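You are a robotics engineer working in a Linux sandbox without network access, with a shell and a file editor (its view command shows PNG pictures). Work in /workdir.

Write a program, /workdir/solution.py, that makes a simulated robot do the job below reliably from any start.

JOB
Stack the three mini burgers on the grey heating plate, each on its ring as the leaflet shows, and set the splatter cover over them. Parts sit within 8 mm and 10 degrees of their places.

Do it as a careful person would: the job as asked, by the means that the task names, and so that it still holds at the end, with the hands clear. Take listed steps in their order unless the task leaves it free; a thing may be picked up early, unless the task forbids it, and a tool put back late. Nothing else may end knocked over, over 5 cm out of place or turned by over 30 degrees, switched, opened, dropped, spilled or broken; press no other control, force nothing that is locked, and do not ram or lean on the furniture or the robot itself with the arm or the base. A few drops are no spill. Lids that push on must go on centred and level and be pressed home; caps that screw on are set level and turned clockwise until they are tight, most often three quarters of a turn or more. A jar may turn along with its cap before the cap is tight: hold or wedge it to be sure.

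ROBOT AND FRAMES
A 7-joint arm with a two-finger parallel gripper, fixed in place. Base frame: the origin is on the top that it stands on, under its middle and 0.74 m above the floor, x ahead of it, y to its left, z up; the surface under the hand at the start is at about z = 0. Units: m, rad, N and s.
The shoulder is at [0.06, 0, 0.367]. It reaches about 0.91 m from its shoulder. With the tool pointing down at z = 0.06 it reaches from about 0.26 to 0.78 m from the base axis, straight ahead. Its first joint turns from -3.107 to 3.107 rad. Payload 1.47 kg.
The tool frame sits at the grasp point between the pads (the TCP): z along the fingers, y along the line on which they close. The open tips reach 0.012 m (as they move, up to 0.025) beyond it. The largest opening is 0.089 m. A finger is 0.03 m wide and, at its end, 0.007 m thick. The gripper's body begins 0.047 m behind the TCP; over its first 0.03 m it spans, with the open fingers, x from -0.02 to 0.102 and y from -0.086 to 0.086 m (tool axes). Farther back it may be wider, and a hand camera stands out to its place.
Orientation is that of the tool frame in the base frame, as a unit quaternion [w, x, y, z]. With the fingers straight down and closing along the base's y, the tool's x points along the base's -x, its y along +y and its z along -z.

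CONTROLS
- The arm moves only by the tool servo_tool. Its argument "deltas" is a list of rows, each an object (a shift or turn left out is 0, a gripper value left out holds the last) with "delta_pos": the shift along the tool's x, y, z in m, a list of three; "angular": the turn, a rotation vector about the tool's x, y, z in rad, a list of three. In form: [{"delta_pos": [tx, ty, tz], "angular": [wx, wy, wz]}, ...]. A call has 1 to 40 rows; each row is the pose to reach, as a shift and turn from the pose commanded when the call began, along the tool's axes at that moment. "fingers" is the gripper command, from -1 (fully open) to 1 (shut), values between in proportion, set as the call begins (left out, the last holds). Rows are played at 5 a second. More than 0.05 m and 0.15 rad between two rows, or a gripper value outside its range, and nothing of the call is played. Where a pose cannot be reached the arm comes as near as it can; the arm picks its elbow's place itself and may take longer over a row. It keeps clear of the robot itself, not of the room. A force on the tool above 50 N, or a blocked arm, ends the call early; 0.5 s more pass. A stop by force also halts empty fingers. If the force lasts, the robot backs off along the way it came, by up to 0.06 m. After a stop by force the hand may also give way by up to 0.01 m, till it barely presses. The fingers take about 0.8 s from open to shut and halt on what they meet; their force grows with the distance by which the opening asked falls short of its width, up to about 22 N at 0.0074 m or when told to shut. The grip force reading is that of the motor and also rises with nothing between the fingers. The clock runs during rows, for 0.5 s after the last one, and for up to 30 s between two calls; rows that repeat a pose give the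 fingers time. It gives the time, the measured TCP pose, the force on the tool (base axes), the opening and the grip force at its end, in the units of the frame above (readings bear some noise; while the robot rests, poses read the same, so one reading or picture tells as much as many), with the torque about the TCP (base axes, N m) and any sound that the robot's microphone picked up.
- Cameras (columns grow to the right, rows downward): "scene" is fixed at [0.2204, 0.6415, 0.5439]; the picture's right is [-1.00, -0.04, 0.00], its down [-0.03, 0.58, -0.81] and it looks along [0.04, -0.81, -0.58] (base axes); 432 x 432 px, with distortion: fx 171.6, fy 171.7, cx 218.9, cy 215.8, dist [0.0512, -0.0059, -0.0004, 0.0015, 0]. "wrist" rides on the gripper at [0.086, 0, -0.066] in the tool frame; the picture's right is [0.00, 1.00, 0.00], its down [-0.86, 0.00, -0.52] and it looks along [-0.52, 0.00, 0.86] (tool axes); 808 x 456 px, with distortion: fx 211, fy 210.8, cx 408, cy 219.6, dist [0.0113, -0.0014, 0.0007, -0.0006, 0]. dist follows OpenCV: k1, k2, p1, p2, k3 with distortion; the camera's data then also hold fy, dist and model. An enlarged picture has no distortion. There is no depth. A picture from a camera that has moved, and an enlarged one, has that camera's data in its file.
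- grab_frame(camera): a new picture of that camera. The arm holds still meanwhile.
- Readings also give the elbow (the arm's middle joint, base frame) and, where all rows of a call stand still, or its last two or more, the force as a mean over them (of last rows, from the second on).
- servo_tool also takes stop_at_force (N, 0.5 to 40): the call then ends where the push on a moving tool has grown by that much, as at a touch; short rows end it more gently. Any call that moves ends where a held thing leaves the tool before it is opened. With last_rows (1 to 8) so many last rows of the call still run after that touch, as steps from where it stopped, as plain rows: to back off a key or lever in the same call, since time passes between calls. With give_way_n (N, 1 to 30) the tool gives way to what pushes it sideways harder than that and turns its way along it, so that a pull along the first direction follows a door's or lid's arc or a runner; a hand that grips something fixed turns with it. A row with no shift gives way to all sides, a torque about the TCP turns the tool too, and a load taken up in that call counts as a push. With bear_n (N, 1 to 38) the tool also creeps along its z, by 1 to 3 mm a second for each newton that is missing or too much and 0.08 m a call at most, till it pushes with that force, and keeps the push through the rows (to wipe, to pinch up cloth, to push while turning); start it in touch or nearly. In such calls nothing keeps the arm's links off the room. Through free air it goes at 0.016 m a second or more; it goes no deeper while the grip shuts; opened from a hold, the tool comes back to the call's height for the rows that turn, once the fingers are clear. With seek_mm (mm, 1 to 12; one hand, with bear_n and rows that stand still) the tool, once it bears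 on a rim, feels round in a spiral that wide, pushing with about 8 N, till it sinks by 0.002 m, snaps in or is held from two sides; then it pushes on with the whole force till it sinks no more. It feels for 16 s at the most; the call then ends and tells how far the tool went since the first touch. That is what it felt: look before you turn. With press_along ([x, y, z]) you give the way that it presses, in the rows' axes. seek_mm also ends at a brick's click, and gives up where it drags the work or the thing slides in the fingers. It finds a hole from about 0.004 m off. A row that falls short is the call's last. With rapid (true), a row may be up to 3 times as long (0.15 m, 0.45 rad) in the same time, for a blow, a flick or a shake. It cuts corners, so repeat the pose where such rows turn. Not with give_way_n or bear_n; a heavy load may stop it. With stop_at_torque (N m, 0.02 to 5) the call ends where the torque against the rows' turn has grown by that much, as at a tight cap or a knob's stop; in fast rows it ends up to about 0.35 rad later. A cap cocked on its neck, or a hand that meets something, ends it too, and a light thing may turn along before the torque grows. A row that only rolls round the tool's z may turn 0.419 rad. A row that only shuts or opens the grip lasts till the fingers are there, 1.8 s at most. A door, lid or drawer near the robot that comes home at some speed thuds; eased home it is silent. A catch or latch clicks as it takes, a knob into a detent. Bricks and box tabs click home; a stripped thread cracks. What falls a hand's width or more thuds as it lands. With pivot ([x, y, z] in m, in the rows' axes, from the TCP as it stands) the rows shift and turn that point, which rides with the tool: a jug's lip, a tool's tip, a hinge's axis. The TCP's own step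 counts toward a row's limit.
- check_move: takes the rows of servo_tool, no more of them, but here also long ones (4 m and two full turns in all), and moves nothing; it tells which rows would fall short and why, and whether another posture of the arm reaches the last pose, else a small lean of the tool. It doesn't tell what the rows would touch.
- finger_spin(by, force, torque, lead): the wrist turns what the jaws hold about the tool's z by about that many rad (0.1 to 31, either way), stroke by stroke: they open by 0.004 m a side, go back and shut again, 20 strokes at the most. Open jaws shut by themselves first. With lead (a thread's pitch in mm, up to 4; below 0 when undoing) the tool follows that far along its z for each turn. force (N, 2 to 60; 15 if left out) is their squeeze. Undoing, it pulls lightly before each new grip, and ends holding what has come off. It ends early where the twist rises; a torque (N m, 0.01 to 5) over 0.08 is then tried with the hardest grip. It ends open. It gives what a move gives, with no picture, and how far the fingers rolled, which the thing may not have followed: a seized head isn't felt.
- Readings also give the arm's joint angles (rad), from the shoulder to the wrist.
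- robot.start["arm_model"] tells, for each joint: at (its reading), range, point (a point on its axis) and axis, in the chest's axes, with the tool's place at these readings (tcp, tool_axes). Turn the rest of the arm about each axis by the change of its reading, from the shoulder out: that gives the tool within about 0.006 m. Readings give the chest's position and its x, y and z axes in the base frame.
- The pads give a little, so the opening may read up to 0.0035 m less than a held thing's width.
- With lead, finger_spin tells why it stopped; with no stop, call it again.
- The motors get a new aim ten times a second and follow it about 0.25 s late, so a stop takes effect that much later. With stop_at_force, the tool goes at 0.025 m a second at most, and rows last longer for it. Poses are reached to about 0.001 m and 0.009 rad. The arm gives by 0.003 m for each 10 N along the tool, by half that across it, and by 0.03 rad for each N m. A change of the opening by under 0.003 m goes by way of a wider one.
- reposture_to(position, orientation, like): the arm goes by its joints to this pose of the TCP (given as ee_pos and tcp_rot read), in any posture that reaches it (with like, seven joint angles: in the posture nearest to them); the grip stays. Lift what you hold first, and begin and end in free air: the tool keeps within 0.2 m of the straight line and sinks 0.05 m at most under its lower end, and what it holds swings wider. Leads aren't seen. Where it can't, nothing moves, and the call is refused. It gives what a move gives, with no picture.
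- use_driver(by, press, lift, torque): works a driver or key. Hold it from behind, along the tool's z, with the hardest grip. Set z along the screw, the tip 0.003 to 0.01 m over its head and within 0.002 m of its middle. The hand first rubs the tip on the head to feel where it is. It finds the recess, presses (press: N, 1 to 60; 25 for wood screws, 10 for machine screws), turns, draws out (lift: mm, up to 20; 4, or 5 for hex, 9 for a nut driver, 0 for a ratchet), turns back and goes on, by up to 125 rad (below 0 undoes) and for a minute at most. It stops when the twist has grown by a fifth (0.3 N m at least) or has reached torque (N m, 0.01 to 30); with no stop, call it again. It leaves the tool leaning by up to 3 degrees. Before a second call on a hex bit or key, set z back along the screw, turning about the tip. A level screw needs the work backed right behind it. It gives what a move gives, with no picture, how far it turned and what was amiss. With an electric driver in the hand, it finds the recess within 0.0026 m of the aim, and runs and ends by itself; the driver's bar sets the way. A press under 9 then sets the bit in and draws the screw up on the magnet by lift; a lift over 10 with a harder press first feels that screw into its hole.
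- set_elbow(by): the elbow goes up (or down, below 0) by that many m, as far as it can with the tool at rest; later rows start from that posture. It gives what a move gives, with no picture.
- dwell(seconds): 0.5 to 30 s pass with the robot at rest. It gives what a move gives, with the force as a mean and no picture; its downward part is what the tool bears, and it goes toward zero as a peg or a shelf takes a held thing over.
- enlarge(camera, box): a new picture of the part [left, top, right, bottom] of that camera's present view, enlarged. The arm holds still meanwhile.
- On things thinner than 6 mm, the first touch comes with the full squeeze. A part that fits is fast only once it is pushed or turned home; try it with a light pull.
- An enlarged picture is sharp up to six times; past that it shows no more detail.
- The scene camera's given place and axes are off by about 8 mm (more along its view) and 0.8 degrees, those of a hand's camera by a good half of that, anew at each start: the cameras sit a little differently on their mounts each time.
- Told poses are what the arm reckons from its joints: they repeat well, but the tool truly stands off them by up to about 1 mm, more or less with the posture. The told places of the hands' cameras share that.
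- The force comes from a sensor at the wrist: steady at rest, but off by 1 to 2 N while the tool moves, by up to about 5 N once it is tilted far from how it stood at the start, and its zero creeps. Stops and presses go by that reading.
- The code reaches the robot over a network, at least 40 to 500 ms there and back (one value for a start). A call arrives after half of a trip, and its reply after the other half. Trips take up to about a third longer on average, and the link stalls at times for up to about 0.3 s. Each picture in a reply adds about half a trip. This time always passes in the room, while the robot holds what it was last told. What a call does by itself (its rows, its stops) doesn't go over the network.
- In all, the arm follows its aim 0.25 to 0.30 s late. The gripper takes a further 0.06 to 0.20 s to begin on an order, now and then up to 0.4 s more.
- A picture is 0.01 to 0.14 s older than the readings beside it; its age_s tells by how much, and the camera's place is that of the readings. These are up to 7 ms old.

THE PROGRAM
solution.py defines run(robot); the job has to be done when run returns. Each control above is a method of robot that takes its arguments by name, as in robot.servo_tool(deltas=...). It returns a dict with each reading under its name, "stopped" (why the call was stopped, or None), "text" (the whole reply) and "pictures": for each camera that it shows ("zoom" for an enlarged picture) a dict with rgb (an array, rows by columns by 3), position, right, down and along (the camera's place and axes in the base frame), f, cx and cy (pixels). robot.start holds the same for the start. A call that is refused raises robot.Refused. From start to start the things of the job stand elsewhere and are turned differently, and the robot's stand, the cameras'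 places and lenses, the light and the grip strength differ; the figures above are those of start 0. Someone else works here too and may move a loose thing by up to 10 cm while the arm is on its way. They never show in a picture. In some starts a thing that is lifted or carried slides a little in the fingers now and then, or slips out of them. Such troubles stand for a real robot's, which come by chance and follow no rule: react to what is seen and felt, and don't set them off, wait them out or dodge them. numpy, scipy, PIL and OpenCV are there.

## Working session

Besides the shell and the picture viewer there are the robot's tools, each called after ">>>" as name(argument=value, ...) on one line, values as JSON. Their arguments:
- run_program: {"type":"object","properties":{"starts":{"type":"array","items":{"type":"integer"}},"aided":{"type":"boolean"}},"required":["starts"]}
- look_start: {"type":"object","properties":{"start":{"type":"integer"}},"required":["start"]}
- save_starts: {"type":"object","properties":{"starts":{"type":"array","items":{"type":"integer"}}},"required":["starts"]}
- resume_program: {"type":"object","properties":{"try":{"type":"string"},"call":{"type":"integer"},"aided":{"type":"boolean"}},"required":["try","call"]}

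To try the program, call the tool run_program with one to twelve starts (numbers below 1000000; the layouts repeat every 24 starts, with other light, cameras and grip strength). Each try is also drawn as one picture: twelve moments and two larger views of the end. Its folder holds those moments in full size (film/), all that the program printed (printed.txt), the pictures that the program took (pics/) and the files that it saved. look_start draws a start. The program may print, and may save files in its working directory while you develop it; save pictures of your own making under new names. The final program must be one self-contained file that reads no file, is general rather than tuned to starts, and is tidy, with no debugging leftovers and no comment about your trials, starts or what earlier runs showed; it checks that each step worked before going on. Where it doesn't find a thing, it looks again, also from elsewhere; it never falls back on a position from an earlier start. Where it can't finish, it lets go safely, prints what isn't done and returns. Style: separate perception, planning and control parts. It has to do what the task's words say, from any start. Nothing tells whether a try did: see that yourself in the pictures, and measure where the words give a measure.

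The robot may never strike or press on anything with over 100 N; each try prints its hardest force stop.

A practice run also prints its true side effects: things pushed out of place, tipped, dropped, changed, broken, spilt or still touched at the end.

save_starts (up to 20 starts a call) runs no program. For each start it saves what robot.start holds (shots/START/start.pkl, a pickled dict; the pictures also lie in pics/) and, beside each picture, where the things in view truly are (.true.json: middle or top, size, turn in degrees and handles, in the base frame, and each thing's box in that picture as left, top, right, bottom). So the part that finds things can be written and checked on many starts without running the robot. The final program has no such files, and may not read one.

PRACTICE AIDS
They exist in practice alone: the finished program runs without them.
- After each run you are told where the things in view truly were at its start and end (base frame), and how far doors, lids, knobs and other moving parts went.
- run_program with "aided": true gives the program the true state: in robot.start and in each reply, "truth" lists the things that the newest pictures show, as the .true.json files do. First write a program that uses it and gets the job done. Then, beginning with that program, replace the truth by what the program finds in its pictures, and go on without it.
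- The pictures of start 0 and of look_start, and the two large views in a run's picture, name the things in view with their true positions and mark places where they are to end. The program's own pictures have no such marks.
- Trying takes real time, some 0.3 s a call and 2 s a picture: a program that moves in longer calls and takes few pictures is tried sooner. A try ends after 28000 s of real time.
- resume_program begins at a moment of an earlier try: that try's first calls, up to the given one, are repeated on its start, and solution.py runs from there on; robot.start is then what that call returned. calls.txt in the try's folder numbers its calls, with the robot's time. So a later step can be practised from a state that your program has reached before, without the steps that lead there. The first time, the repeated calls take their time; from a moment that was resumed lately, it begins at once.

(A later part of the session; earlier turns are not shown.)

View /workdir/pics/v.png

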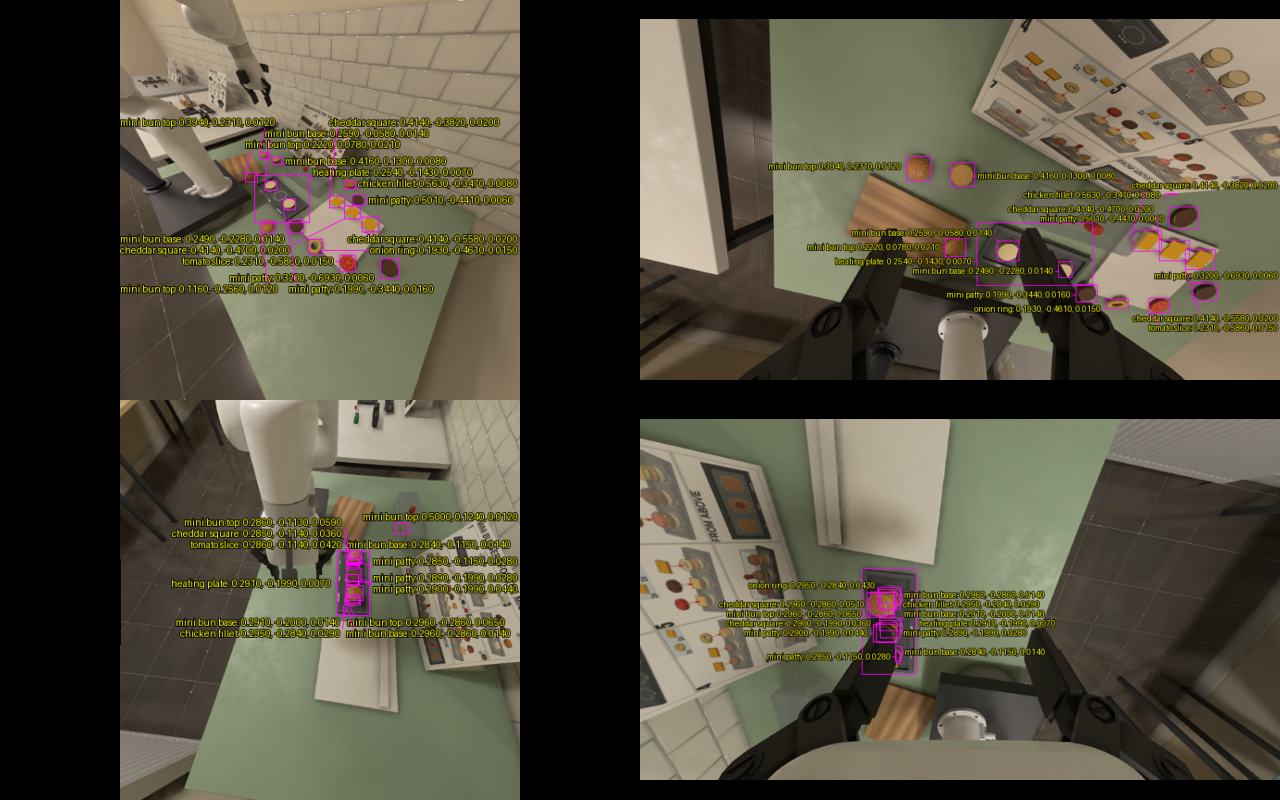

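```bash
cd /workdir && wc -l src/*.py && cat src/i_steps.py
```

```text
  142 src/a_head.py
  167 src/b_job.py
  147 src/c_view.py
  210 src/d_fit.py
  124 src/e_search.py
  316 src/f_scene.py
  405 src/g_plan.py
  115 src/h_control.py
  502 src/i_steps.py
 2128 total


# =============================================================================
# The job's steps
# =============================================================================

SURVEY_BEARINGS = np.array([-1.4, -0.7, 0.0, 0.7, 1.4])
SEATING_OFFSETS = ((0, 0, 0, 0), (0, 0.0025, 0, 0), (0, -0.0025, 0, 0), (0.0025, 0, 0, 0),
                   (-0.0025, 0, 0, 0), (0, 0, 0, 0.018), (0, 0, 0, -0.018))
LOADED_ROLL = 0.6
MOST_MOVES, MOST_TROUBLES_IN_A_ROW = 60, 7


class Job:
    """Surveys the table, builds the burgers layer by layer and covers them."""

    def __init__(self, robot):
        self.arm, self.scene = Arm(robot), Scene()
        self.planner = Planner(Kinematics(robot.start), self.scene)
        self.load = None
        self.settings = Counter()       # how often a part was set on each (ring, layer)
        self.doubted = []               # the places that have seemed to have moved
        self.covered = False

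    # ---- Moving about ----

    def go(self, goal):
        """Brings the hand to a pose through free air. A pose that led to a bump is given up."""
        try:
            arrived = self.head_for(goal)
        except Bump:
            self.planner.shun(goal, np.inf)
            self.arm.slide(self.planner.way_out(self.arm.tool, self.arm.opening, self.load))
            raise
        if not arrived:
            self.planner.shun(goal)
            raise Trouble("the hand does not get where it should")

    def head_for(self, goal):
        """Tries straight ways and routes to a pose. Tells whether the hand got there."""
        arm, planner = self.arm, self.planner
        for attempt in range(6):
            posture = planner.kinematics.solve(goal, arm.joints)
            if posture is None:
                break
            near = difference(arm.tool, goal)[0] < 0.16 and is_like(posture, arm.joints)
            if near and attempt != 1 \
                    and planner.line_is_clear(arm.tool, goal, arm.opening, self.load):
                arrived = arm.slide(goal)
            else:
                route = planner.route(arm.joints, goal, arm.opening, self.load)
                arrived = route is not None and self.travel(route)
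                if not arrived and (attempt or route is None):
                    arm.slide(planner.way_out(arm.tool, arm.opening, self.load))
            self.check_load()
            if arrived:
                return True
        return False

    def travel(self, route):
        """Moves the joints straight from posture to posture. Tells whether the hand got there.

        The arm takes wide turns, and with a load also rolls of the wrist, only in stages.
        Where it refuses a stage, or has strayed into a posture from which that is not safe,
        the tool slides along the way that was planned.
        """
        arm, planner, chain = self.arm, self.planner, self.planner.kinematics.chain
        postures = [arm.joints]
        for goal in route:
            change = np.abs(goal - postures[-1])
            stages = int(max(change[0], change[4] / LOADED_ROLL if self.load else 0)) + 1
            postures += list(np.linspace(postures[-1], goal, stages + 1)[1:])
        for start, goal in zip(postures, postures[1:]):
            tool = chain(goal)[0]
            least = planner.least_room(arm.tool, tool, arm.opening, self.load)
            if not (planner.sweep_is_clear(arm.joints, goal, arm.opening, self.load, least)
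                    and arm.swing(tool, goal)):
                way = np.linspace(start, goal, int(np.abs(goal - start).max() / 0.3) + 2)[1:]
                if not all(arm.slide(chain(joints)[0]) for joints in way):
                    return False
            self.check_load()
            if not arm.is_at(tool, 0.008):
                return False
        return True

    def look_from(self, poses):
        """Views from those of the poses that the hand can get to."""
        planner, views = self.planner, []
        for pose in poses:
            if planner.room(pose, self.arm.opening) > 0.02 and planner.strain(pose) < np.inf:
                with suppress(Trouble):
                    self.go(pose)
                    views.append(self.arm.look())
        return views

    def look_round(self, radius, z, lean, twist=0.0):
        """Views from a row of bearings, beginning at the nearer end."""
        bearings = SURVEY_BEARINGS[::-1] if bearing_of(self.arm.tool) > 0 else SURVEY_BEARINGS
        return self.look_from(hand_out(bearing, radius, z, lean, twist) for bearing in bearings)

    def look_at_plate(self, count=4):
        """Views of the plate from different sides and heights."""
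        poses = []
        for along, z, twist, lean in ((0.0, 0.23, 0.0, 0.3), (0.06, 0.17, -1.6, 0.0),
                                      (0.0, 0.16, 0.0, 0.0), (-0.06, 0.17, 1.6, 0.0))[:count]:
            spot = self.scene.plate.pose @ make_pose((along, 0, 0))
            radius = max(np.linalg.norm(spot[:2, 3] - SHOULDER), 0.26 + 0.25 * lean)
            poses.append(hand_out(bearing_of(spot), radius, z, lean, twist))
        return self.look_from(poses)

    # ---- Finding things ----

    def survey(self):
        """Finds all things anew. The first time, it also calibrates the camera."""
        arm, scene = self.arm, self.scene
        first = not arm.camera.calibrated
        arm.set_fingers(WIDEST_OPENING)
        if first:
            self.go(hand_out(bearing_of(arm.tool), 0.44, 0.39, 0.45))
        views = self.look_round(0.44, 0.39, 0.45)
        if len(views) < 2:
            raise Trouble("the table cannot be surveyed")
        if first:
            arm.camera.balance(views)
            scene.plate = Thing(PLATE, sight_plate(scene, views))
            read_furniture(scene, views)
            read_cover(scene, views)
        views += self.measure_plate(views, calibrate=first)
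        arm.camera.calibrated = True
        read_furniture(scene, views)
        read_cover(scene, views)
        complete = read_parts(scene, views)
        while self.drop_disturbed(views):
            complete = read_parts(scene, views)
        for radius, z, lean, twist in ((0.28, 0.24, 0.0, -1.5), (0.58, 0.36, 0.5, 0.0)):
            if not complete:
                views += self.look_round(radius, z, lean, twist)
                complete = read_parts(scene, views)

    def measure_plate(self, wide_views, calibrate=False):
        """Measures the plate's pose, given views from afar. Returns the close views it took."""
        scene = self.scene
        if not calibrate:
            rough = sight_plate(scene, wide_views)
            turn = wrap(yaw_of(rough) - yaw_of(scene.plate.pose), np.pi)
            scene.move_plate(level_pose(*rough[:3, 3], yaw_of(scene.plate.pose) + turn))
        views = self.look_at_plate()
        if len(views) < 2:
            raise Trouble("the plate cannot be seen from near")
        fit = fit_plate(views + wide_views, scene.plate.pose, calibrate)
        if fit.support < FOUND:
            raise Trouble("the plate's outline does not fit")
        scene.move_plate(read_dots(views, fit.pose) if calibrate else fit.pose)
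        return views

    def drop_disturbed(self, views):
        """Takes the top parts that are no longer in their places off the burgers' lists."""
        scene, disturbed = self.scene, False
        if scene.plate.heights(scene.cover.pose[None, :3, 3])[0]:
            return False
        for ring, stack in enumerate(scene.stacks):
            if not stack:
                continue
            top = Thing(stack[-1].kind, stack[-1].pose)
            if any(ground_distance(top.pose, part.pose) < 0.055 for part in scene.loose):
                continue
            nearest = best_views(scene, views, top, 2)
            if refit(scene, top, nearest, but=stack[-1]):
                moved = ground_distance(top.pose, scene.next_place(ring)) > MOST_OFFSET
            else:
                moved = all(is_gone(scene, top, view) for view in nearest)
            if moved:
                stack.pop()
                disturbed = True
        return disturbed

    def check_place(self, view, goal):
        """Raises a Trouble if a view shows that the plate or the burger under a goal has moved.

        A place that a survey has confirmed since it was doubted is not doubted again.
        """
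        confirmed = any(difference(place, goal)[0] < 0.002 for place in self.doubted)
        if not confirmed and has_moved(self.scene, goal, view, self.load):
            self.doubted.append(goal)
            raise Trouble("the plate or a burger is not where it was")

    def find(self, thing, views):
        """Corrects a part's or the cover's pose from close views. Tells whether it is there."""
        if thing.kind is not COVER:
            return refit(self.scene, thing, views)
        pose = locate_cover(self.scene, views, thing.pose)
        if pose is not None:
            thing.pose = pose
        return pose is not None

    # ---- Handling a thing ----

    def plan_grip(self, thing, goal, near=None):
        grip = self.planner.grip(thing, goal, near)
        if grip is None:
            raise Trouble(f"there is no way to grip the {thing.kind.name}")
        return grip

    def approach(self, thing, goal):
        """Brings the open hand just above a thing, looking on the way. Returns the grip."""
        arm, kind = self.arm, thing.kind
        for _ in range(3):
            grip = self.plan_grip(thing, goal)
            self.go(self.planner.viewpoint(grip, arm.opening))
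            view = arm.look()
            follow_parts(self.scene, view)
            if not self.find(thing, [view]):
                break
            if thing.kind is kind and ground_distance(thing.pose, arm.tool) < 0.13:
                grip = self.close_in(thing, goal, grip, view)
                if grip is not None and thing.kind is kind:
                    return grip
            if thing.kind is not kind:
                raise Lost(f"the {kind.name} lies the other way up")
        raise Trouble(f"the {kind.name} is not where it was")

    def close_in(self, thing, goal, grip, view):
        """Looks from just above a thing till two views agree. Returns the grip, or None."""
        arm = self.arm
        arm.set_fingers(thing.kind.width + SPARE_OPENING)
        for _ in range(2):
            grip = self.plan_grip(thing, goal, grip)
            self.go(backed(grip, ABOVE))
            before, earlier, view = thing.pose, view, arm.look()
            if not self.find(thing, [view]):
                self.planner.shun(grip)
                follow_parts(self.scene, view)
                break
            if ground_distance(thing.pose, before) < 0.006 and self.find(thing, [earlier, view]):
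                return self.plan_grip(thing, goal, grip)
        return None

    def pick(self, thing, grip):
        """Grips a thing, lifts it and checks that it came along."""
        arm, kind = self.arm, thing.kind
        self.go(backed(grip, ABOVE))
        short = arm.feel_to(grip)
        if short > 0.004:
            self.planner.shun(grip)
            arm.slide(backed(grip, HOVER))
            raise Trouble(f"a finger met something at the {kind.name}")
        arm.squeeze(kind.width - kind.squeeze)
        in_hand = inverse(arm.tool) @ thing.pose
        in_hand[1, 3] = 0.0
        self.load = Load(thing, in_hand)
        try:
            self.check_load()
            self.carry(backed(grip, HOVER))
        except Lost:
            self.planner.shun(grip)
            raise

    def check_load(self):
        """Raises a Trouble if the fingers have lost their load."""
        if self.load is not None and not self.arm.holds():
            name = self.load.thing.kind.name
            self.let_go()
            raise Lost(f"the {name} is not in the hand")

    def carry(self, goal):
        """Takes the load a short, straight way."""
        for _ in range(3):
            arrived = self.arm.slide(goal)
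            self.check_load()
            if arrived:
                return
        self.planner.shun(goal)
        raise Trouble("the hand does not get where it should")

    def look_at_load(self):
        """Looks how the load sits in the hand, and returns the view."""
        self.check_load()
        view = self.arm.look()
        self.load.pose = locate_held(view, self.load.thing.kind, self.load.pose)
        return view

    def let_go(self):
        """Opens the hand and notes its load as lying under it."""
        arm, thing = self.arm, self.load.thing
        pose = arm.tool @ self.load.pose
        arm.set_fingers(thing.kind.width + SPARE_OPENING)
        foot = COVER.outline[COVER.outline[:, 2] == 0] if thing.kind is COVER else np.zeros((1, 3))
        height = np.median(self.scene.ground(transform(pose, foot), but=thing))
        thing.pose, self.load = level_pose(*pose[:2, 3], height, yaw_of(pose)), None

    def plan_set_down(self, goal, near=None):
        tool = self.planner.set_down(self.load, goal, near)[1]
        if tool is None:
            raise Trouble(f"there is no way to set the {self.load.thing.kind.name} down")
        return tool

    def put(self, goal):
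        """Carries the load to a goal, sets it down gently and returns a view from above."""
        arm, thing = self.arm, self.load.thing
        tool = self.plan_set_down(goal)
        height = COVER_HOVER if thing.kind is COVER else HOVER
        self.go(raised(tool, height))
        view = self.look_at_load()
        self.check_place(view, goal)
        tool = self.plan_set_down(goal, tool)
        if thing.kind is COVER:
            self.carry(raised(tool, height))
        self.lower(tool)
        self.let_go()
        arm.slide(raised(arm.tool, HOVER))
        return arm.look()

    def lower(self, tool):
        """Lowers the load till it rests. A cover that meets the plate's rim is tried aside."""
        cover = self.load.thing.kind is COVER
        place = tool @ self.load.pose
        tries = [(offset, 0.004) for offset in SEATING_OFFSETS if cover] + [((0, 0, 0, 0), 0.012)]
        for offset, allowed in tries:
            aim = place @ level_pose(*offset) @ inverse(self.load.pose)
            self.carry(raised(aim, 0.018))
            if self.feel_down(raised(aim, 0.0003)) < allowed:
                return
            self.carry(raised(aim, 0.018))
        self.planner.shun(tool)
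        self.carry(raised(tool, COVER_HOVER if cover else HOVER))
        raise Trouble(f"the {self.load.thing.kind.name} met something on its way down")

    def feel_down(self, goal):
        """Feels the load's way to a goal. Tells how far it stayed short."""
        for _ in range(4):
            short = self.arm.feel_to(goal)
            if short < 0.001 or not self.arm.load_stirred():
                break
            self.check_load()
        return short

    def transfer(self, thing, goal):
        """Moves a thing to a goal and looks where it came to lie."""
        grip = self.approach(thing, goal)
        if self.adopt(thing):
            self.arm.slide(backed(self.arm.tool, 0.02))
            return
        self.pick(thing, grip)
        view = self.put(goal)
        if not self.find(thing, [view]):
            raise Lost(f"the {thing.kind.name} is not where it was set down")
        self.adopt(thing)

    def turn_over(self, bun):
        """Grips an upturned bun from one side, swings the hand level and lets it tip upright."""
        arm, planner = self.arm, self.planner
        self.approach(bun, None)
        grip, tipping = planner.steep_grip(bun), planner.tipping_pose(bun)
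        if grip is None or tipping is None:
            raise Trouble("there is no room to turn the bun over")
        self.pick(bun, grip)
        self.go(raised(tipping, HOVER))
        self.feel_down(tipping)
        self.let_go()
        bun.kind = bun.kind.upright
        arm.set_fingers(WIDEST_OPENING)
        arm.slide(raised(arm.tool, 0.08))
        self.approach(bun, None)

    # ---- The burgers and the cover ----

    def open_rings(self):
        """The rings that still lack their part of the leaflet's present step."""
        stacks = self.scene.stacks
        layer = min(map(len, stacks))
        return [ring for ring, recipe in enumerate(RECIPES)
                if len(stacks[ring]) == layer < len(recipe)]

    def upturned_buns(self):
        return [part for part in self.scene.loose if part.kind.upright]

    def adopt(self, thing):
        """Counts a thing as done if it sits well in a place that waits for it."""
        scene = self.scene
        if thing.kind is COVER:
            seat = raised(scene.plate.pose, PLATE_FLOOR)
            self.covered = sits_at(thing, seat, 0.004, np.pi)
            return self.covered
        for ring in self.open_rings():
            stack = scene.stacks[ring]
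            tolerance = min(0.003 + 0.001 * self.settings[ring, len(stack)], MOST_OFFSET - 0.001)
            if RECIPES[ring][len(stack)] is thing.kind \
                    and sits_at(thing, scene.next_place(ring), tolerance, np.pi / 2):
                scene.loose.remove(thing)
                stack.append(thing)
                return True
        return False

    def next_move(self):
        """The next part to move and its goal. What lies astray on the plate goes first."""
        scene, planner = self.scene, self.planner
        strays = [part for part in scene.loose if scene.lies_on_plate(part)]
        moves = [(part, ring) for ring in self.open_rings() for part in strays or scene.loose
                 if part.kind is RECIPES[ring][len(scene.stacks[ring])]
                 and all(ground_distance(other.pose, scene.next_place(ring)) > 0.062
                         for other in strays if other is not part)]
        moves.sort(key=lambda move: ground_distance(move[0].pose, scene.next_place(move[1])))
        for part, ring in moves:
            if planner.grip(part, scene.next_place(ring)) is not None:
                self.settings[ring, len(scene.stacks[ring])] += 1
                return part, scene.next_place(ring)
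        needed = strays + [part for part, _ in moves] + self.upturned_buns()
        spots = [part.pose for part in needed] + [scene.next_place(ring) for _, ring in moves]
        in_the_way = [other for spot in spots for other in scene.loose + [scene.cover]
                      if other.distance(spot[None, :3, 3])[0] < 0.11]
        return self.clearing_move(dict.fromkeys(needed + in_the_way))

    def clearing_move(self, things):
        """The first of these things that can be moved to a freer place, and that place."""
        planner = self.planner
        for thing in things:
            places = planner.parking_places(thing)
            if places and ground_distance(places[0], thing.pose) > 0.02 \
                    and planner.grip(thing) is not None:
                for place in places:
                    if planner.grip(thing, place) is not None:
                        return thing, place
        raise Trouble("no part for the next step can be found or gripped")

    def step(self):
        """Does the next move of the job."""
        buns = [bun for bun in self.upturned_buns() if self.planner.steep_grip(bun) is not None]
        if buns:
            self.turn_over(buns[0])
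        elif self.open_rings():
            self.transfer(*self.next_move())
        elif self.drop_disturbed(self.look_at_plate(1)):
            raise Trouble("a burger has been disturbed")
        else:
            self.transfer(self.scene.cover, raised(self.scene.plate.pose, PLATE_FLOOR))

    def unload(self):
        """Sets down whatever the hand still holds, where it does no harm."""
        if self.load is None:
            return
        thing = self.load.thing
        for place in [thing.pose] + self.planner.parking_places(thing):
            try:
                if self.load is not None:
                    self.put(place)
            except Trouble as trouble:
                print(f"Setting down failed: {trouble}.")
        if self.load is not None:
            with suppress(Trouble):
                self.arm.feel_to(raised(self.arm.tool, -0.1))
            self.let_go()

    def withdraw(self):
        """Takes the empty hand well above the table."""
        try:
            self.go(hand_out(bearing_of(self.arm.tool), 0.4, 0.32, 0.2))
        except Trouble:
            with suppress(Trouble):
                self.arm.slide(raised(self.arm.tool, 0.1))

    def work(self):
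        """Works till the cover is on, surveying the table anew after a trouble."""
        surveyed, troubles = False, 0
        for _ in range(MOST_MOVES):
            try:
                if not surveyed:
                    self.survey()
                    surveyed = True
                self.step()
                troubles = 0
            except Trouble as trouble:
                print(f"Trouble: {trouble}.")
                troubles += 1
                surveyed = surveyed and isinstance(trouble, Lost)
                self.unload()
            if self.covered or troubles == MOST_TROUBLES_IN_A_ROW:
                break
        self.withdraw()

    def report(self):
        if self.covered:
            print("Done: the three burgers are stacked and covered.")
            return
        for ring, (recipe, stack) in enumerate(zip(RECIPES, self.scene.stacks), 1):
            lacking = ", ".join(kind.name for kind in recipe[len(stack):])
            if lacking:
                print(f"Not done: burger {ring} lacks {lacking}.")
        print("Not done: the cover is not in its place.")


def sits_at(thing, place, tolerance, period):
    """Whether a thing lies level at a place, and turned to it if it is not round."""
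    turn = wrap(yaw_of(thing.pose) - yaw_of(place), period)
    return (ground_distance(thing.pose, place) < tolerance and tilt_of(thing.pose) < 0.08
            and abs(thing.pose[2, 3] - place[2, 3]) < 0.003
            and (abs(turn) < 0.09 or not (thing.kind.square or thing.kind is COVER)))


def run(robot):
    job = Job(robot)
    job.work()
    job.report()
```

```bash
cd /workdir && cat src/f_scene.py
```

```text
# =============================================================================
# Perception: the scene
# =============================================================================

ROUGH = (0.01, 0.01, 0.006, 0.12, 0.12, 0.3)        # spreads of a part's pose, as for FLAT
LEANING = (0.004, 0.004, 0.0007, 0.035, 0.035, 0.1)
ROCKING = (0.01, 0.01, 0.004, 0.3, 0.3, 0.0)
ANYWHERE = (0.01, 0.01, 0.02, 0.3, 0.3, 0.3)
IN_HAND = (0.003, 0.0007, 0.0015, 0.03, 0.08, 0.03)
AT_KNOB = (0.001, 0.001, 0.0005, 0.002, 0.002, 0.1)  # spreads of the cover's pose
HANGING = (0.002, 0.002, 0.003, 0.03, 0.015, 0.1)
FOUND = 0.45                                        # the least support of a fit that counts
MOST_OFFSET = 0.006                                 # of a part in a burger, from its ring's middle
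WALL_GAPS = (0.12, 0.01, 0.12)                      # beyond the table's one end, back and other end


class Scene:
    """What is known of the things on the table."""

    def __init__(self):
        self.stand = Thing(STAND, np.eye(4))
        self.plate = self.cover = self.leaflet = self.table = None
        self.walls = np.empty((0, 3))
        self.boards, self.loose = [], []
        self.stacks = [[] for _ in RECIPES]

    def things(self, but=None):
        known = [self.stand, self.plate, self.cover, self.leaflet, *self.boards, *self.loose,
                 *(part for stack in self.stacks for part in stack)]
        return [thing for thing in known if thing is not None and thing is not but]

    def screens(self):
        """The corners of the tall things that hide others."""
        return [transform(thing.pose, thing.kind.outline)
                for thing in (self.stand, self.leaflet) if thing is not None]

    def clearance(self, points, but=None, radii=0.0):
        """How near these points, or balls round them, come to the table, a wall or a thing."""
        walls = self.walls[:, :2] @ points[:, :2].T + self.walls[:, 2:]
        least = np.min(np.vstack([points[:, 2], walls]) - radii)
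        for thing in self.things(but):
            near = np.linalg.norm(points[:, :2] - thing.pose[:2, 3], axis=1) - radii
            if near.min() < thing.kind.extent + min(least, 0.03):
                least = min(least, np.min(thing.distance(points) - radii))
        return float(least)

    def ground(self, points, but=None, firm=False):
        """The height of whatever lies under these points; with firm, loose parts do not count."""
        skipped = [self.stand, self.leaflet] + (self.loose if firm else [])
        return np.max([thing.heights(points) for thing in self.things(but)
                       if thing not in skipped], axis=0)

    def next_place(self, ring):
        """The pose for the next part on a ring."""
        height = PLATE_FLOOR + sum(part.kind.height for part in self.stacks[ring])
        return self.plate.pose @ make_pose((RING_PLACES[ring], 0, height))

    def knows(self, part):
        """Whether a part that was sighted is one of those already known."""
        stacked = [each for stack in self.stacks for each in stack
                   if each.kind is part.kind and each.pose[2, 3] > part.pose[2, 3] - 0.008]
        return any(ground_distance(part.pose, other.pose) < 0.03 for other in self.loose + stacked)

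    def lies_on_plate(self, part):
        foot = transform(part.pose, circle(part.kind.width / 2 + 0.004))
        return bool(self.plate.heights(foot).any())

    def move_plate(self, pose):
        """Takes note of a new pose of the plate, with the burgers on it."""
        change = pose @ inverse(self.plate.pose)
        for thing in [self.plate] + [part for stack in self.stacks for part in stack]:
            thing.pose = change @ thing.pose


def open_table(scene, chart):
    """The cells of the table that are not under the robot's stand."""
    return chart.table() & (scene.stand.distance(CELLS) > 0)


def walls_round(table):
    """The walls that may stand behind the table and near its ends, as (a, b, c) of ax + by + c."""
    corners = cv2.boxPoints(cv2.minAreaRect(CELLS[table][:, :2].astype(np.float32)))
    inward = unit(corners.mean(0) - (corners + np.roll(corners, 1, axis=0)) / 2)
    edges = np.c_[inward, -(inward * corners).sum(1)]
    walls = np.roll(edges, -edges[:, 2].argmin(), axis=0)[1:]
    walls[:, 2] += WALL_GAPS
    return walls


def sight_plate(scene, views):
    """The plate's rough pose."""
    chart = Chart(views, PLATE_FLOOR, scene.screens())
    pose = find_slab(chart, PLATE, open_table(scene, chart))
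    if pose is None:
        raise Trouble("the heating plate is not in sight")
    return pose


def read_furniture(scene, views):
    """Finds the table, the boards, the leaflet and the cover."""
    scene.leaflet = None
    chart = Chart(views, 0.006, scene.screens())
    scene.table, scene.boards = open_table(scene, chart), []
    for kind in (BUN_BOARD, FILLING_BOARD):
        pose = find_slab(chart, kind, scene.table)
        if pose is None:
            raise Trouble(f"the {kind.name} is not in sight")
        if kind is FILLING_BOARD:
            pose = turn_to_rail(chart, pose, scene)
        pose = fit_outline(views, kind, pose, FLAT, 0.012, scene.screens()).pose
        scene.boards.append(Thing(kind, level_pose(*pose[:2, 3], 0, yaw_of(pose))))
    bare = scene.table & np.all([thing.distance(CELLS) > 0.01
                                 for thing in [scene.plate] + scene.boards], axis=0)
    pose = find_leaflet(Chart(views, 0.0, scene.screens()), bare)
    if pose is None:
        raise Trouble("the leaflet is not in sight")
    # A pale part beside the leaflet makes its foot seem longer, so it is tried along that line.
    fits = [fit_outline(views, PAGE, pose @ make_pose((shift, 0, 0)), FLAT, 0.012, scene.screens())
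            for shift in np.linspace(-0.1, 0.1, 11)]
    scene.leaflet = Thing(LEAFLET, max(fits, key=lambda fit: fit.support).pose)
    scene.walls = walls_round(scene.table)


def turn_to_rail(chart, pose, scene):
    """The filling board's pose, turned by quarters till its rail lies under the cheddar."""
    cheese = CELLS[(chart.share(CHEDDAR.colour) > 0.5) & scene.table]

    def on_rail(pose):
        local = transform(inverse(pose), cheese)[:, :2] - (0, RAIL_PLACE)
        return (plan_distance(local, 0.26, CHEDDAR.width) < 0).sum()

    return max((turned(pose, quarter * np.pi / 2) for quarter in range(4)), key=on_rail)


def read_cover(scene, views):
    pose = find_cover(views, scene.table, scene.screens())
    if pose is None:
        raise Trouble("the splatter cover is not in sight")
    scene.cover = Thing(COVER, pose)


def sight_parts(scene, views, z=0.018):
    """The parts that these views show, but for those in the burgers, best first."""
    parts = []
    for score, kind, pose in find_parts(Chart(views, z, scene.screens()), scene.table):
        stacked = any(stack[-1].kind is kind and ground_distance(stack[-1].pose, pose) < 0.045
                      for stack in scene.stacks if stack)
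        if score > 0.3 and not stacked:
            parts.append(Thing(kind, shifted(pose, (0, 0, z - kind.height * 0.7))))
    return parts


def read_parts(scene, views):
    """Lists the loose parts. Tells whether all that the burgers still need are among them."""
    def lacking():
        return needed - Counter(part.kind.upright or part.kind for part in scene.loose)

    needed = Counter(kind for recipe, stack in zip(RECIPES, scene.stacks)
                     for kind in recipe[len(stack):])
    scene.loose = []
    # Gloss may hide a part's colour in most views, so each view is searched by itself as well.
    searches = [(views, z) for z in (0.018, 0.045, 0.075)] + [([view], 0.012) for view in views]
    for searched, z in searches:
        for part in sight_parts(scene, searched, z) if lacking() else ():
            # A base that lies upside down has the colour of a top.
            sought = part.kind in lacking() or part.kind is TOP and BASE in lacking()
            if sought and not scene.knows(part) \
                    and refit(scene, part, best_views(scene, views, part)) \
                    and not scene.knows(part):
                scene.loose.append(part)
    return not lacking()


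def follow_parts(scene, view):
    """Takes note of loose parts that a view shows at a new place."""
    for seen in sight_parts(scene, [view]):
        alike = sorted((part for part in scene.loose if part.kind.colour == seen.kind.colour),
                       key=lambda part: ground_distance(part.pose, seen.pose))
        if not alike or ground_distance(seen.pose, view.tool) > 0.25 \
                or ground_distance(alike[0].pose, seen.pose) < 0.008:
            continue
        if not refit(scene, seen, [view], but=alike[0], least=0.65):
            continue
        for part in alike:
            distance = ground_distance(part.pose, seen.pose)
            if distance < 0.02 or distance < 0.2 and is_gone(scene, part, view):
                part.kind, part.pose = seen.kind, seen.pose
                break


def is_gone(scene, part, view):
    """Whether a view shows a part's place without the part's colours."""
    points = transform(part.pose, circle(0.019, part.kind.height * 0.8))
    pixels = view.project(points)[0][None]
    shown = view.shows(pixels, screens=scene.screens())
    shares = view.shares_of(view.colours_at(pixels))
    return shown.mean() > 0.3 and share_of(shares, part.kind.colour)[shown].mean() < 0.3


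def has_moved(scene, goal, view, load):
    """Whether a view past a load shows that the burger or the plate under a goal has moved."""
    if not scene.plate.heights(goal[None, :3, 3])[0]:
        return False
    below, place, limit, screens = scene.plate, scene.plate.pose, 0.012, scene.screens()
    if load.thing.kind is not COVER:
        screens.append(transform(view.tool @ load.pose, body_points(load.thing.kind)))
        for stack in filter(None, scene.stacks):
            if ground_distance(stack[-1].pose, goal) < 0.02:
                below, place, limit = stack[-1], goal, MOST_OFFSET
    fit = fit_outline([view], below.kind, below.pose, FLAT, 0.008, screens)
    shift, turn = ground_distance(fit.pose, place), difference(fit.pose, below.pose)[1]
    return fit.sight > 0.3 and (fit.support < 0.3 or shift > limit or turn > 0.15)


def best_views(scene, views, thing, count=3):
    """The views that show a thing whole and from nearest above."""
    def quality(view):
        rim = view.project(transform(thing.pose, circle(0.03, 0.01)))[0]
        ray = view.pose[:3, 3] - thing.pose[:3, 3]
        return view.shows(rim[None], screens=scene.screens()).mean() ** 4 * ray[2] / (ray @ ray)

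    return sorted(views, key=quality, reverse=True)[:count]


def rest_poses(scene, kind, pose, but):
    """The ways in which a part near this pose can rest on what lies under it."""
    radius = kind.width / 2
    foot = np.vstack([circle(radius), circle(radius * 0.7, 0, 32), circle(radius * 0.3, 0, 12)])
    steps = np.linspace(-0.5, 0.5, 41)
    slopes = lattice(steps, steps, [0])
    shifts = np.vstack([np.zeros(3), circle(0.003, count=6), circle(0.006, count=8)])
    middle = transform(pose, (0, 0, kind.height / 2))
    spots, rests = middle + shifts[:, None] + foot, []
    for heights in np.vstack([scene.ground(spots, but, firm) for firm in (True, False)]):
        levels = (heights - slopes @ foot.T).max(1)
        best = (levels + 0.002 * np.linalg.norm(slopes, axis=1)).argmin()
        if all(abs(levels[best] - z) > 0.002 or np.linalg.norm(slopes[best] - slope) > 0.08
               for z, slope in rests):
            rests.append((levels[best], slopes[best]))
    poses = []
    for z, slope in rests:
        tilt = make_pose(turn=np.cross(slope, (0, 0, 1)))
        foot_middle = middle - tilt[:3, 2] * kind.height / 2
        poses.append(shifted(turned(tilt, yaw_of(pose)), (*foot_middle[:2], z)))
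    return poses


def shows_underside(views, pose):
    """Whether a bun shows a plain yellowish face instead of its seeded, reddish glaze."""
    points = transform(pose, lathe(*[(radius, 0.02) for radius in (0.004, 0.008, 0.012)]))
    votes = []
    for view in views:
        pixels = view.project(points)[0][None]
        hues = view.tones_of(view.colours_at(pixels))[view.shows(pixels)][:, 0]
        if len(hues) > 40 and unit(view.pose[:3, 3] - points[0])[2] > 0.5:
            low, middle, high = np.percentile(hues, (25, 50, 75))
            votes.append(0.24 < middle < 0.39 and high - low < 0.03)
    return any(votes) and np.mean(votes) >= 0.5


def refit(scene, part, views, but=None, least=FOUND):
    """Corrects a part's pose by up to about a centimetre. Tells whether the part is there."""
    def fit(kind, guess, spread, reach):
        return fit_outline(views, kind, guess, spread, reach, scene.screens())

    def fits_at_rest(kind):
        if kind is not UPTURNED_TOP:
            return [fit(kind, pose, LEANING if tilt_of(pose) > 0.01 else FLAT, 0.005)
                    for pose in rest_poses(scene, kind, rough, but or part)]
        middle = transform(rough, [(0, 0, kind.pivot)])
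        level = level_pose(*middle[0, :2], scene.ground(middle, but or part)[0])
        return [fit(kind, guess, ROCKING, 0.012) for guess in (level, rough)]

    turns = np.radians((0, 30, 60) if part.kind.square else (0,))
    rough = min((fit(part.kind, turned(part.pose, turn), ROUGH, 0.012) for turn in turns),
                key=lambda each: each.cost).pose
    kinds = [part.kind]
    if part.kind.colour == TOP.colour:
        kinds = [UPTURNED_TOP, UPTURNED_BASE] if shows_underside(views, rough) else [TOP]
    kind, best = min(((kind, each) for kind in kinds for each in fits_at_rest(kind)),
                     key=lambda pair: pair[1].cost)
    if len(views) > 1 and best.support < 0.7:
        free = fit(kind, rough, ANYWHERE, 0.008)
        if free.support > max(0.7, best.support + 0.2):
            best = free
    if best.support < least or best.sight < 0.2:
        return False
    part.kind, part.pose = kind, best.pose
    return True


def fit_turned(views, kind, guess, spread, screens=()):
    """The best fit of a thing that may be turned some degrees from a guess."""
    return min((fit_outline(views, kind, turned(guess, turn), spread, 0.008, screens)
                for turn in ((0,) if kind.round else (0, -0.07, 0.07))), key=lambda fit: fit.cost)


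def locate_held(view, kind, in_hand):
    """The pose of a held thing in the tool frame, corrected if the view shows it well."""
    # The spreads are meant along the tool's axes, so a part's frame is turned to match them.
    if kind is not COVER:
        turn = yaw_of(inverse(in_hand))
        in_hand = turned(in_hand, turn - wrap(turn, np.pi / 2) * kind.square)
    fit = fit_turned([view], kind, view.tool @ in_hand, HANGING if kind is COVER else IN_HAND)
    return inverse(view.tool) @ fit.pose if fit.support > FOUND else in_hand


def locate_cover(scene, views, guess):
    """The standing cover's pose, or None. Its knob tells its place, its outline its turn."""
    knob = fit_outline(views, KNOB, guess @ TO_KNOB, FLAT, 0.008, scene.screens())
    if knob.support < FOUND:
        return None
    fit = fit_turned(views, COVER, knob.pose @ inverse(TO_KNOB), AT_KNOB, scene.screens())
    return fit.pose if fit.support > 0.3 else None
```

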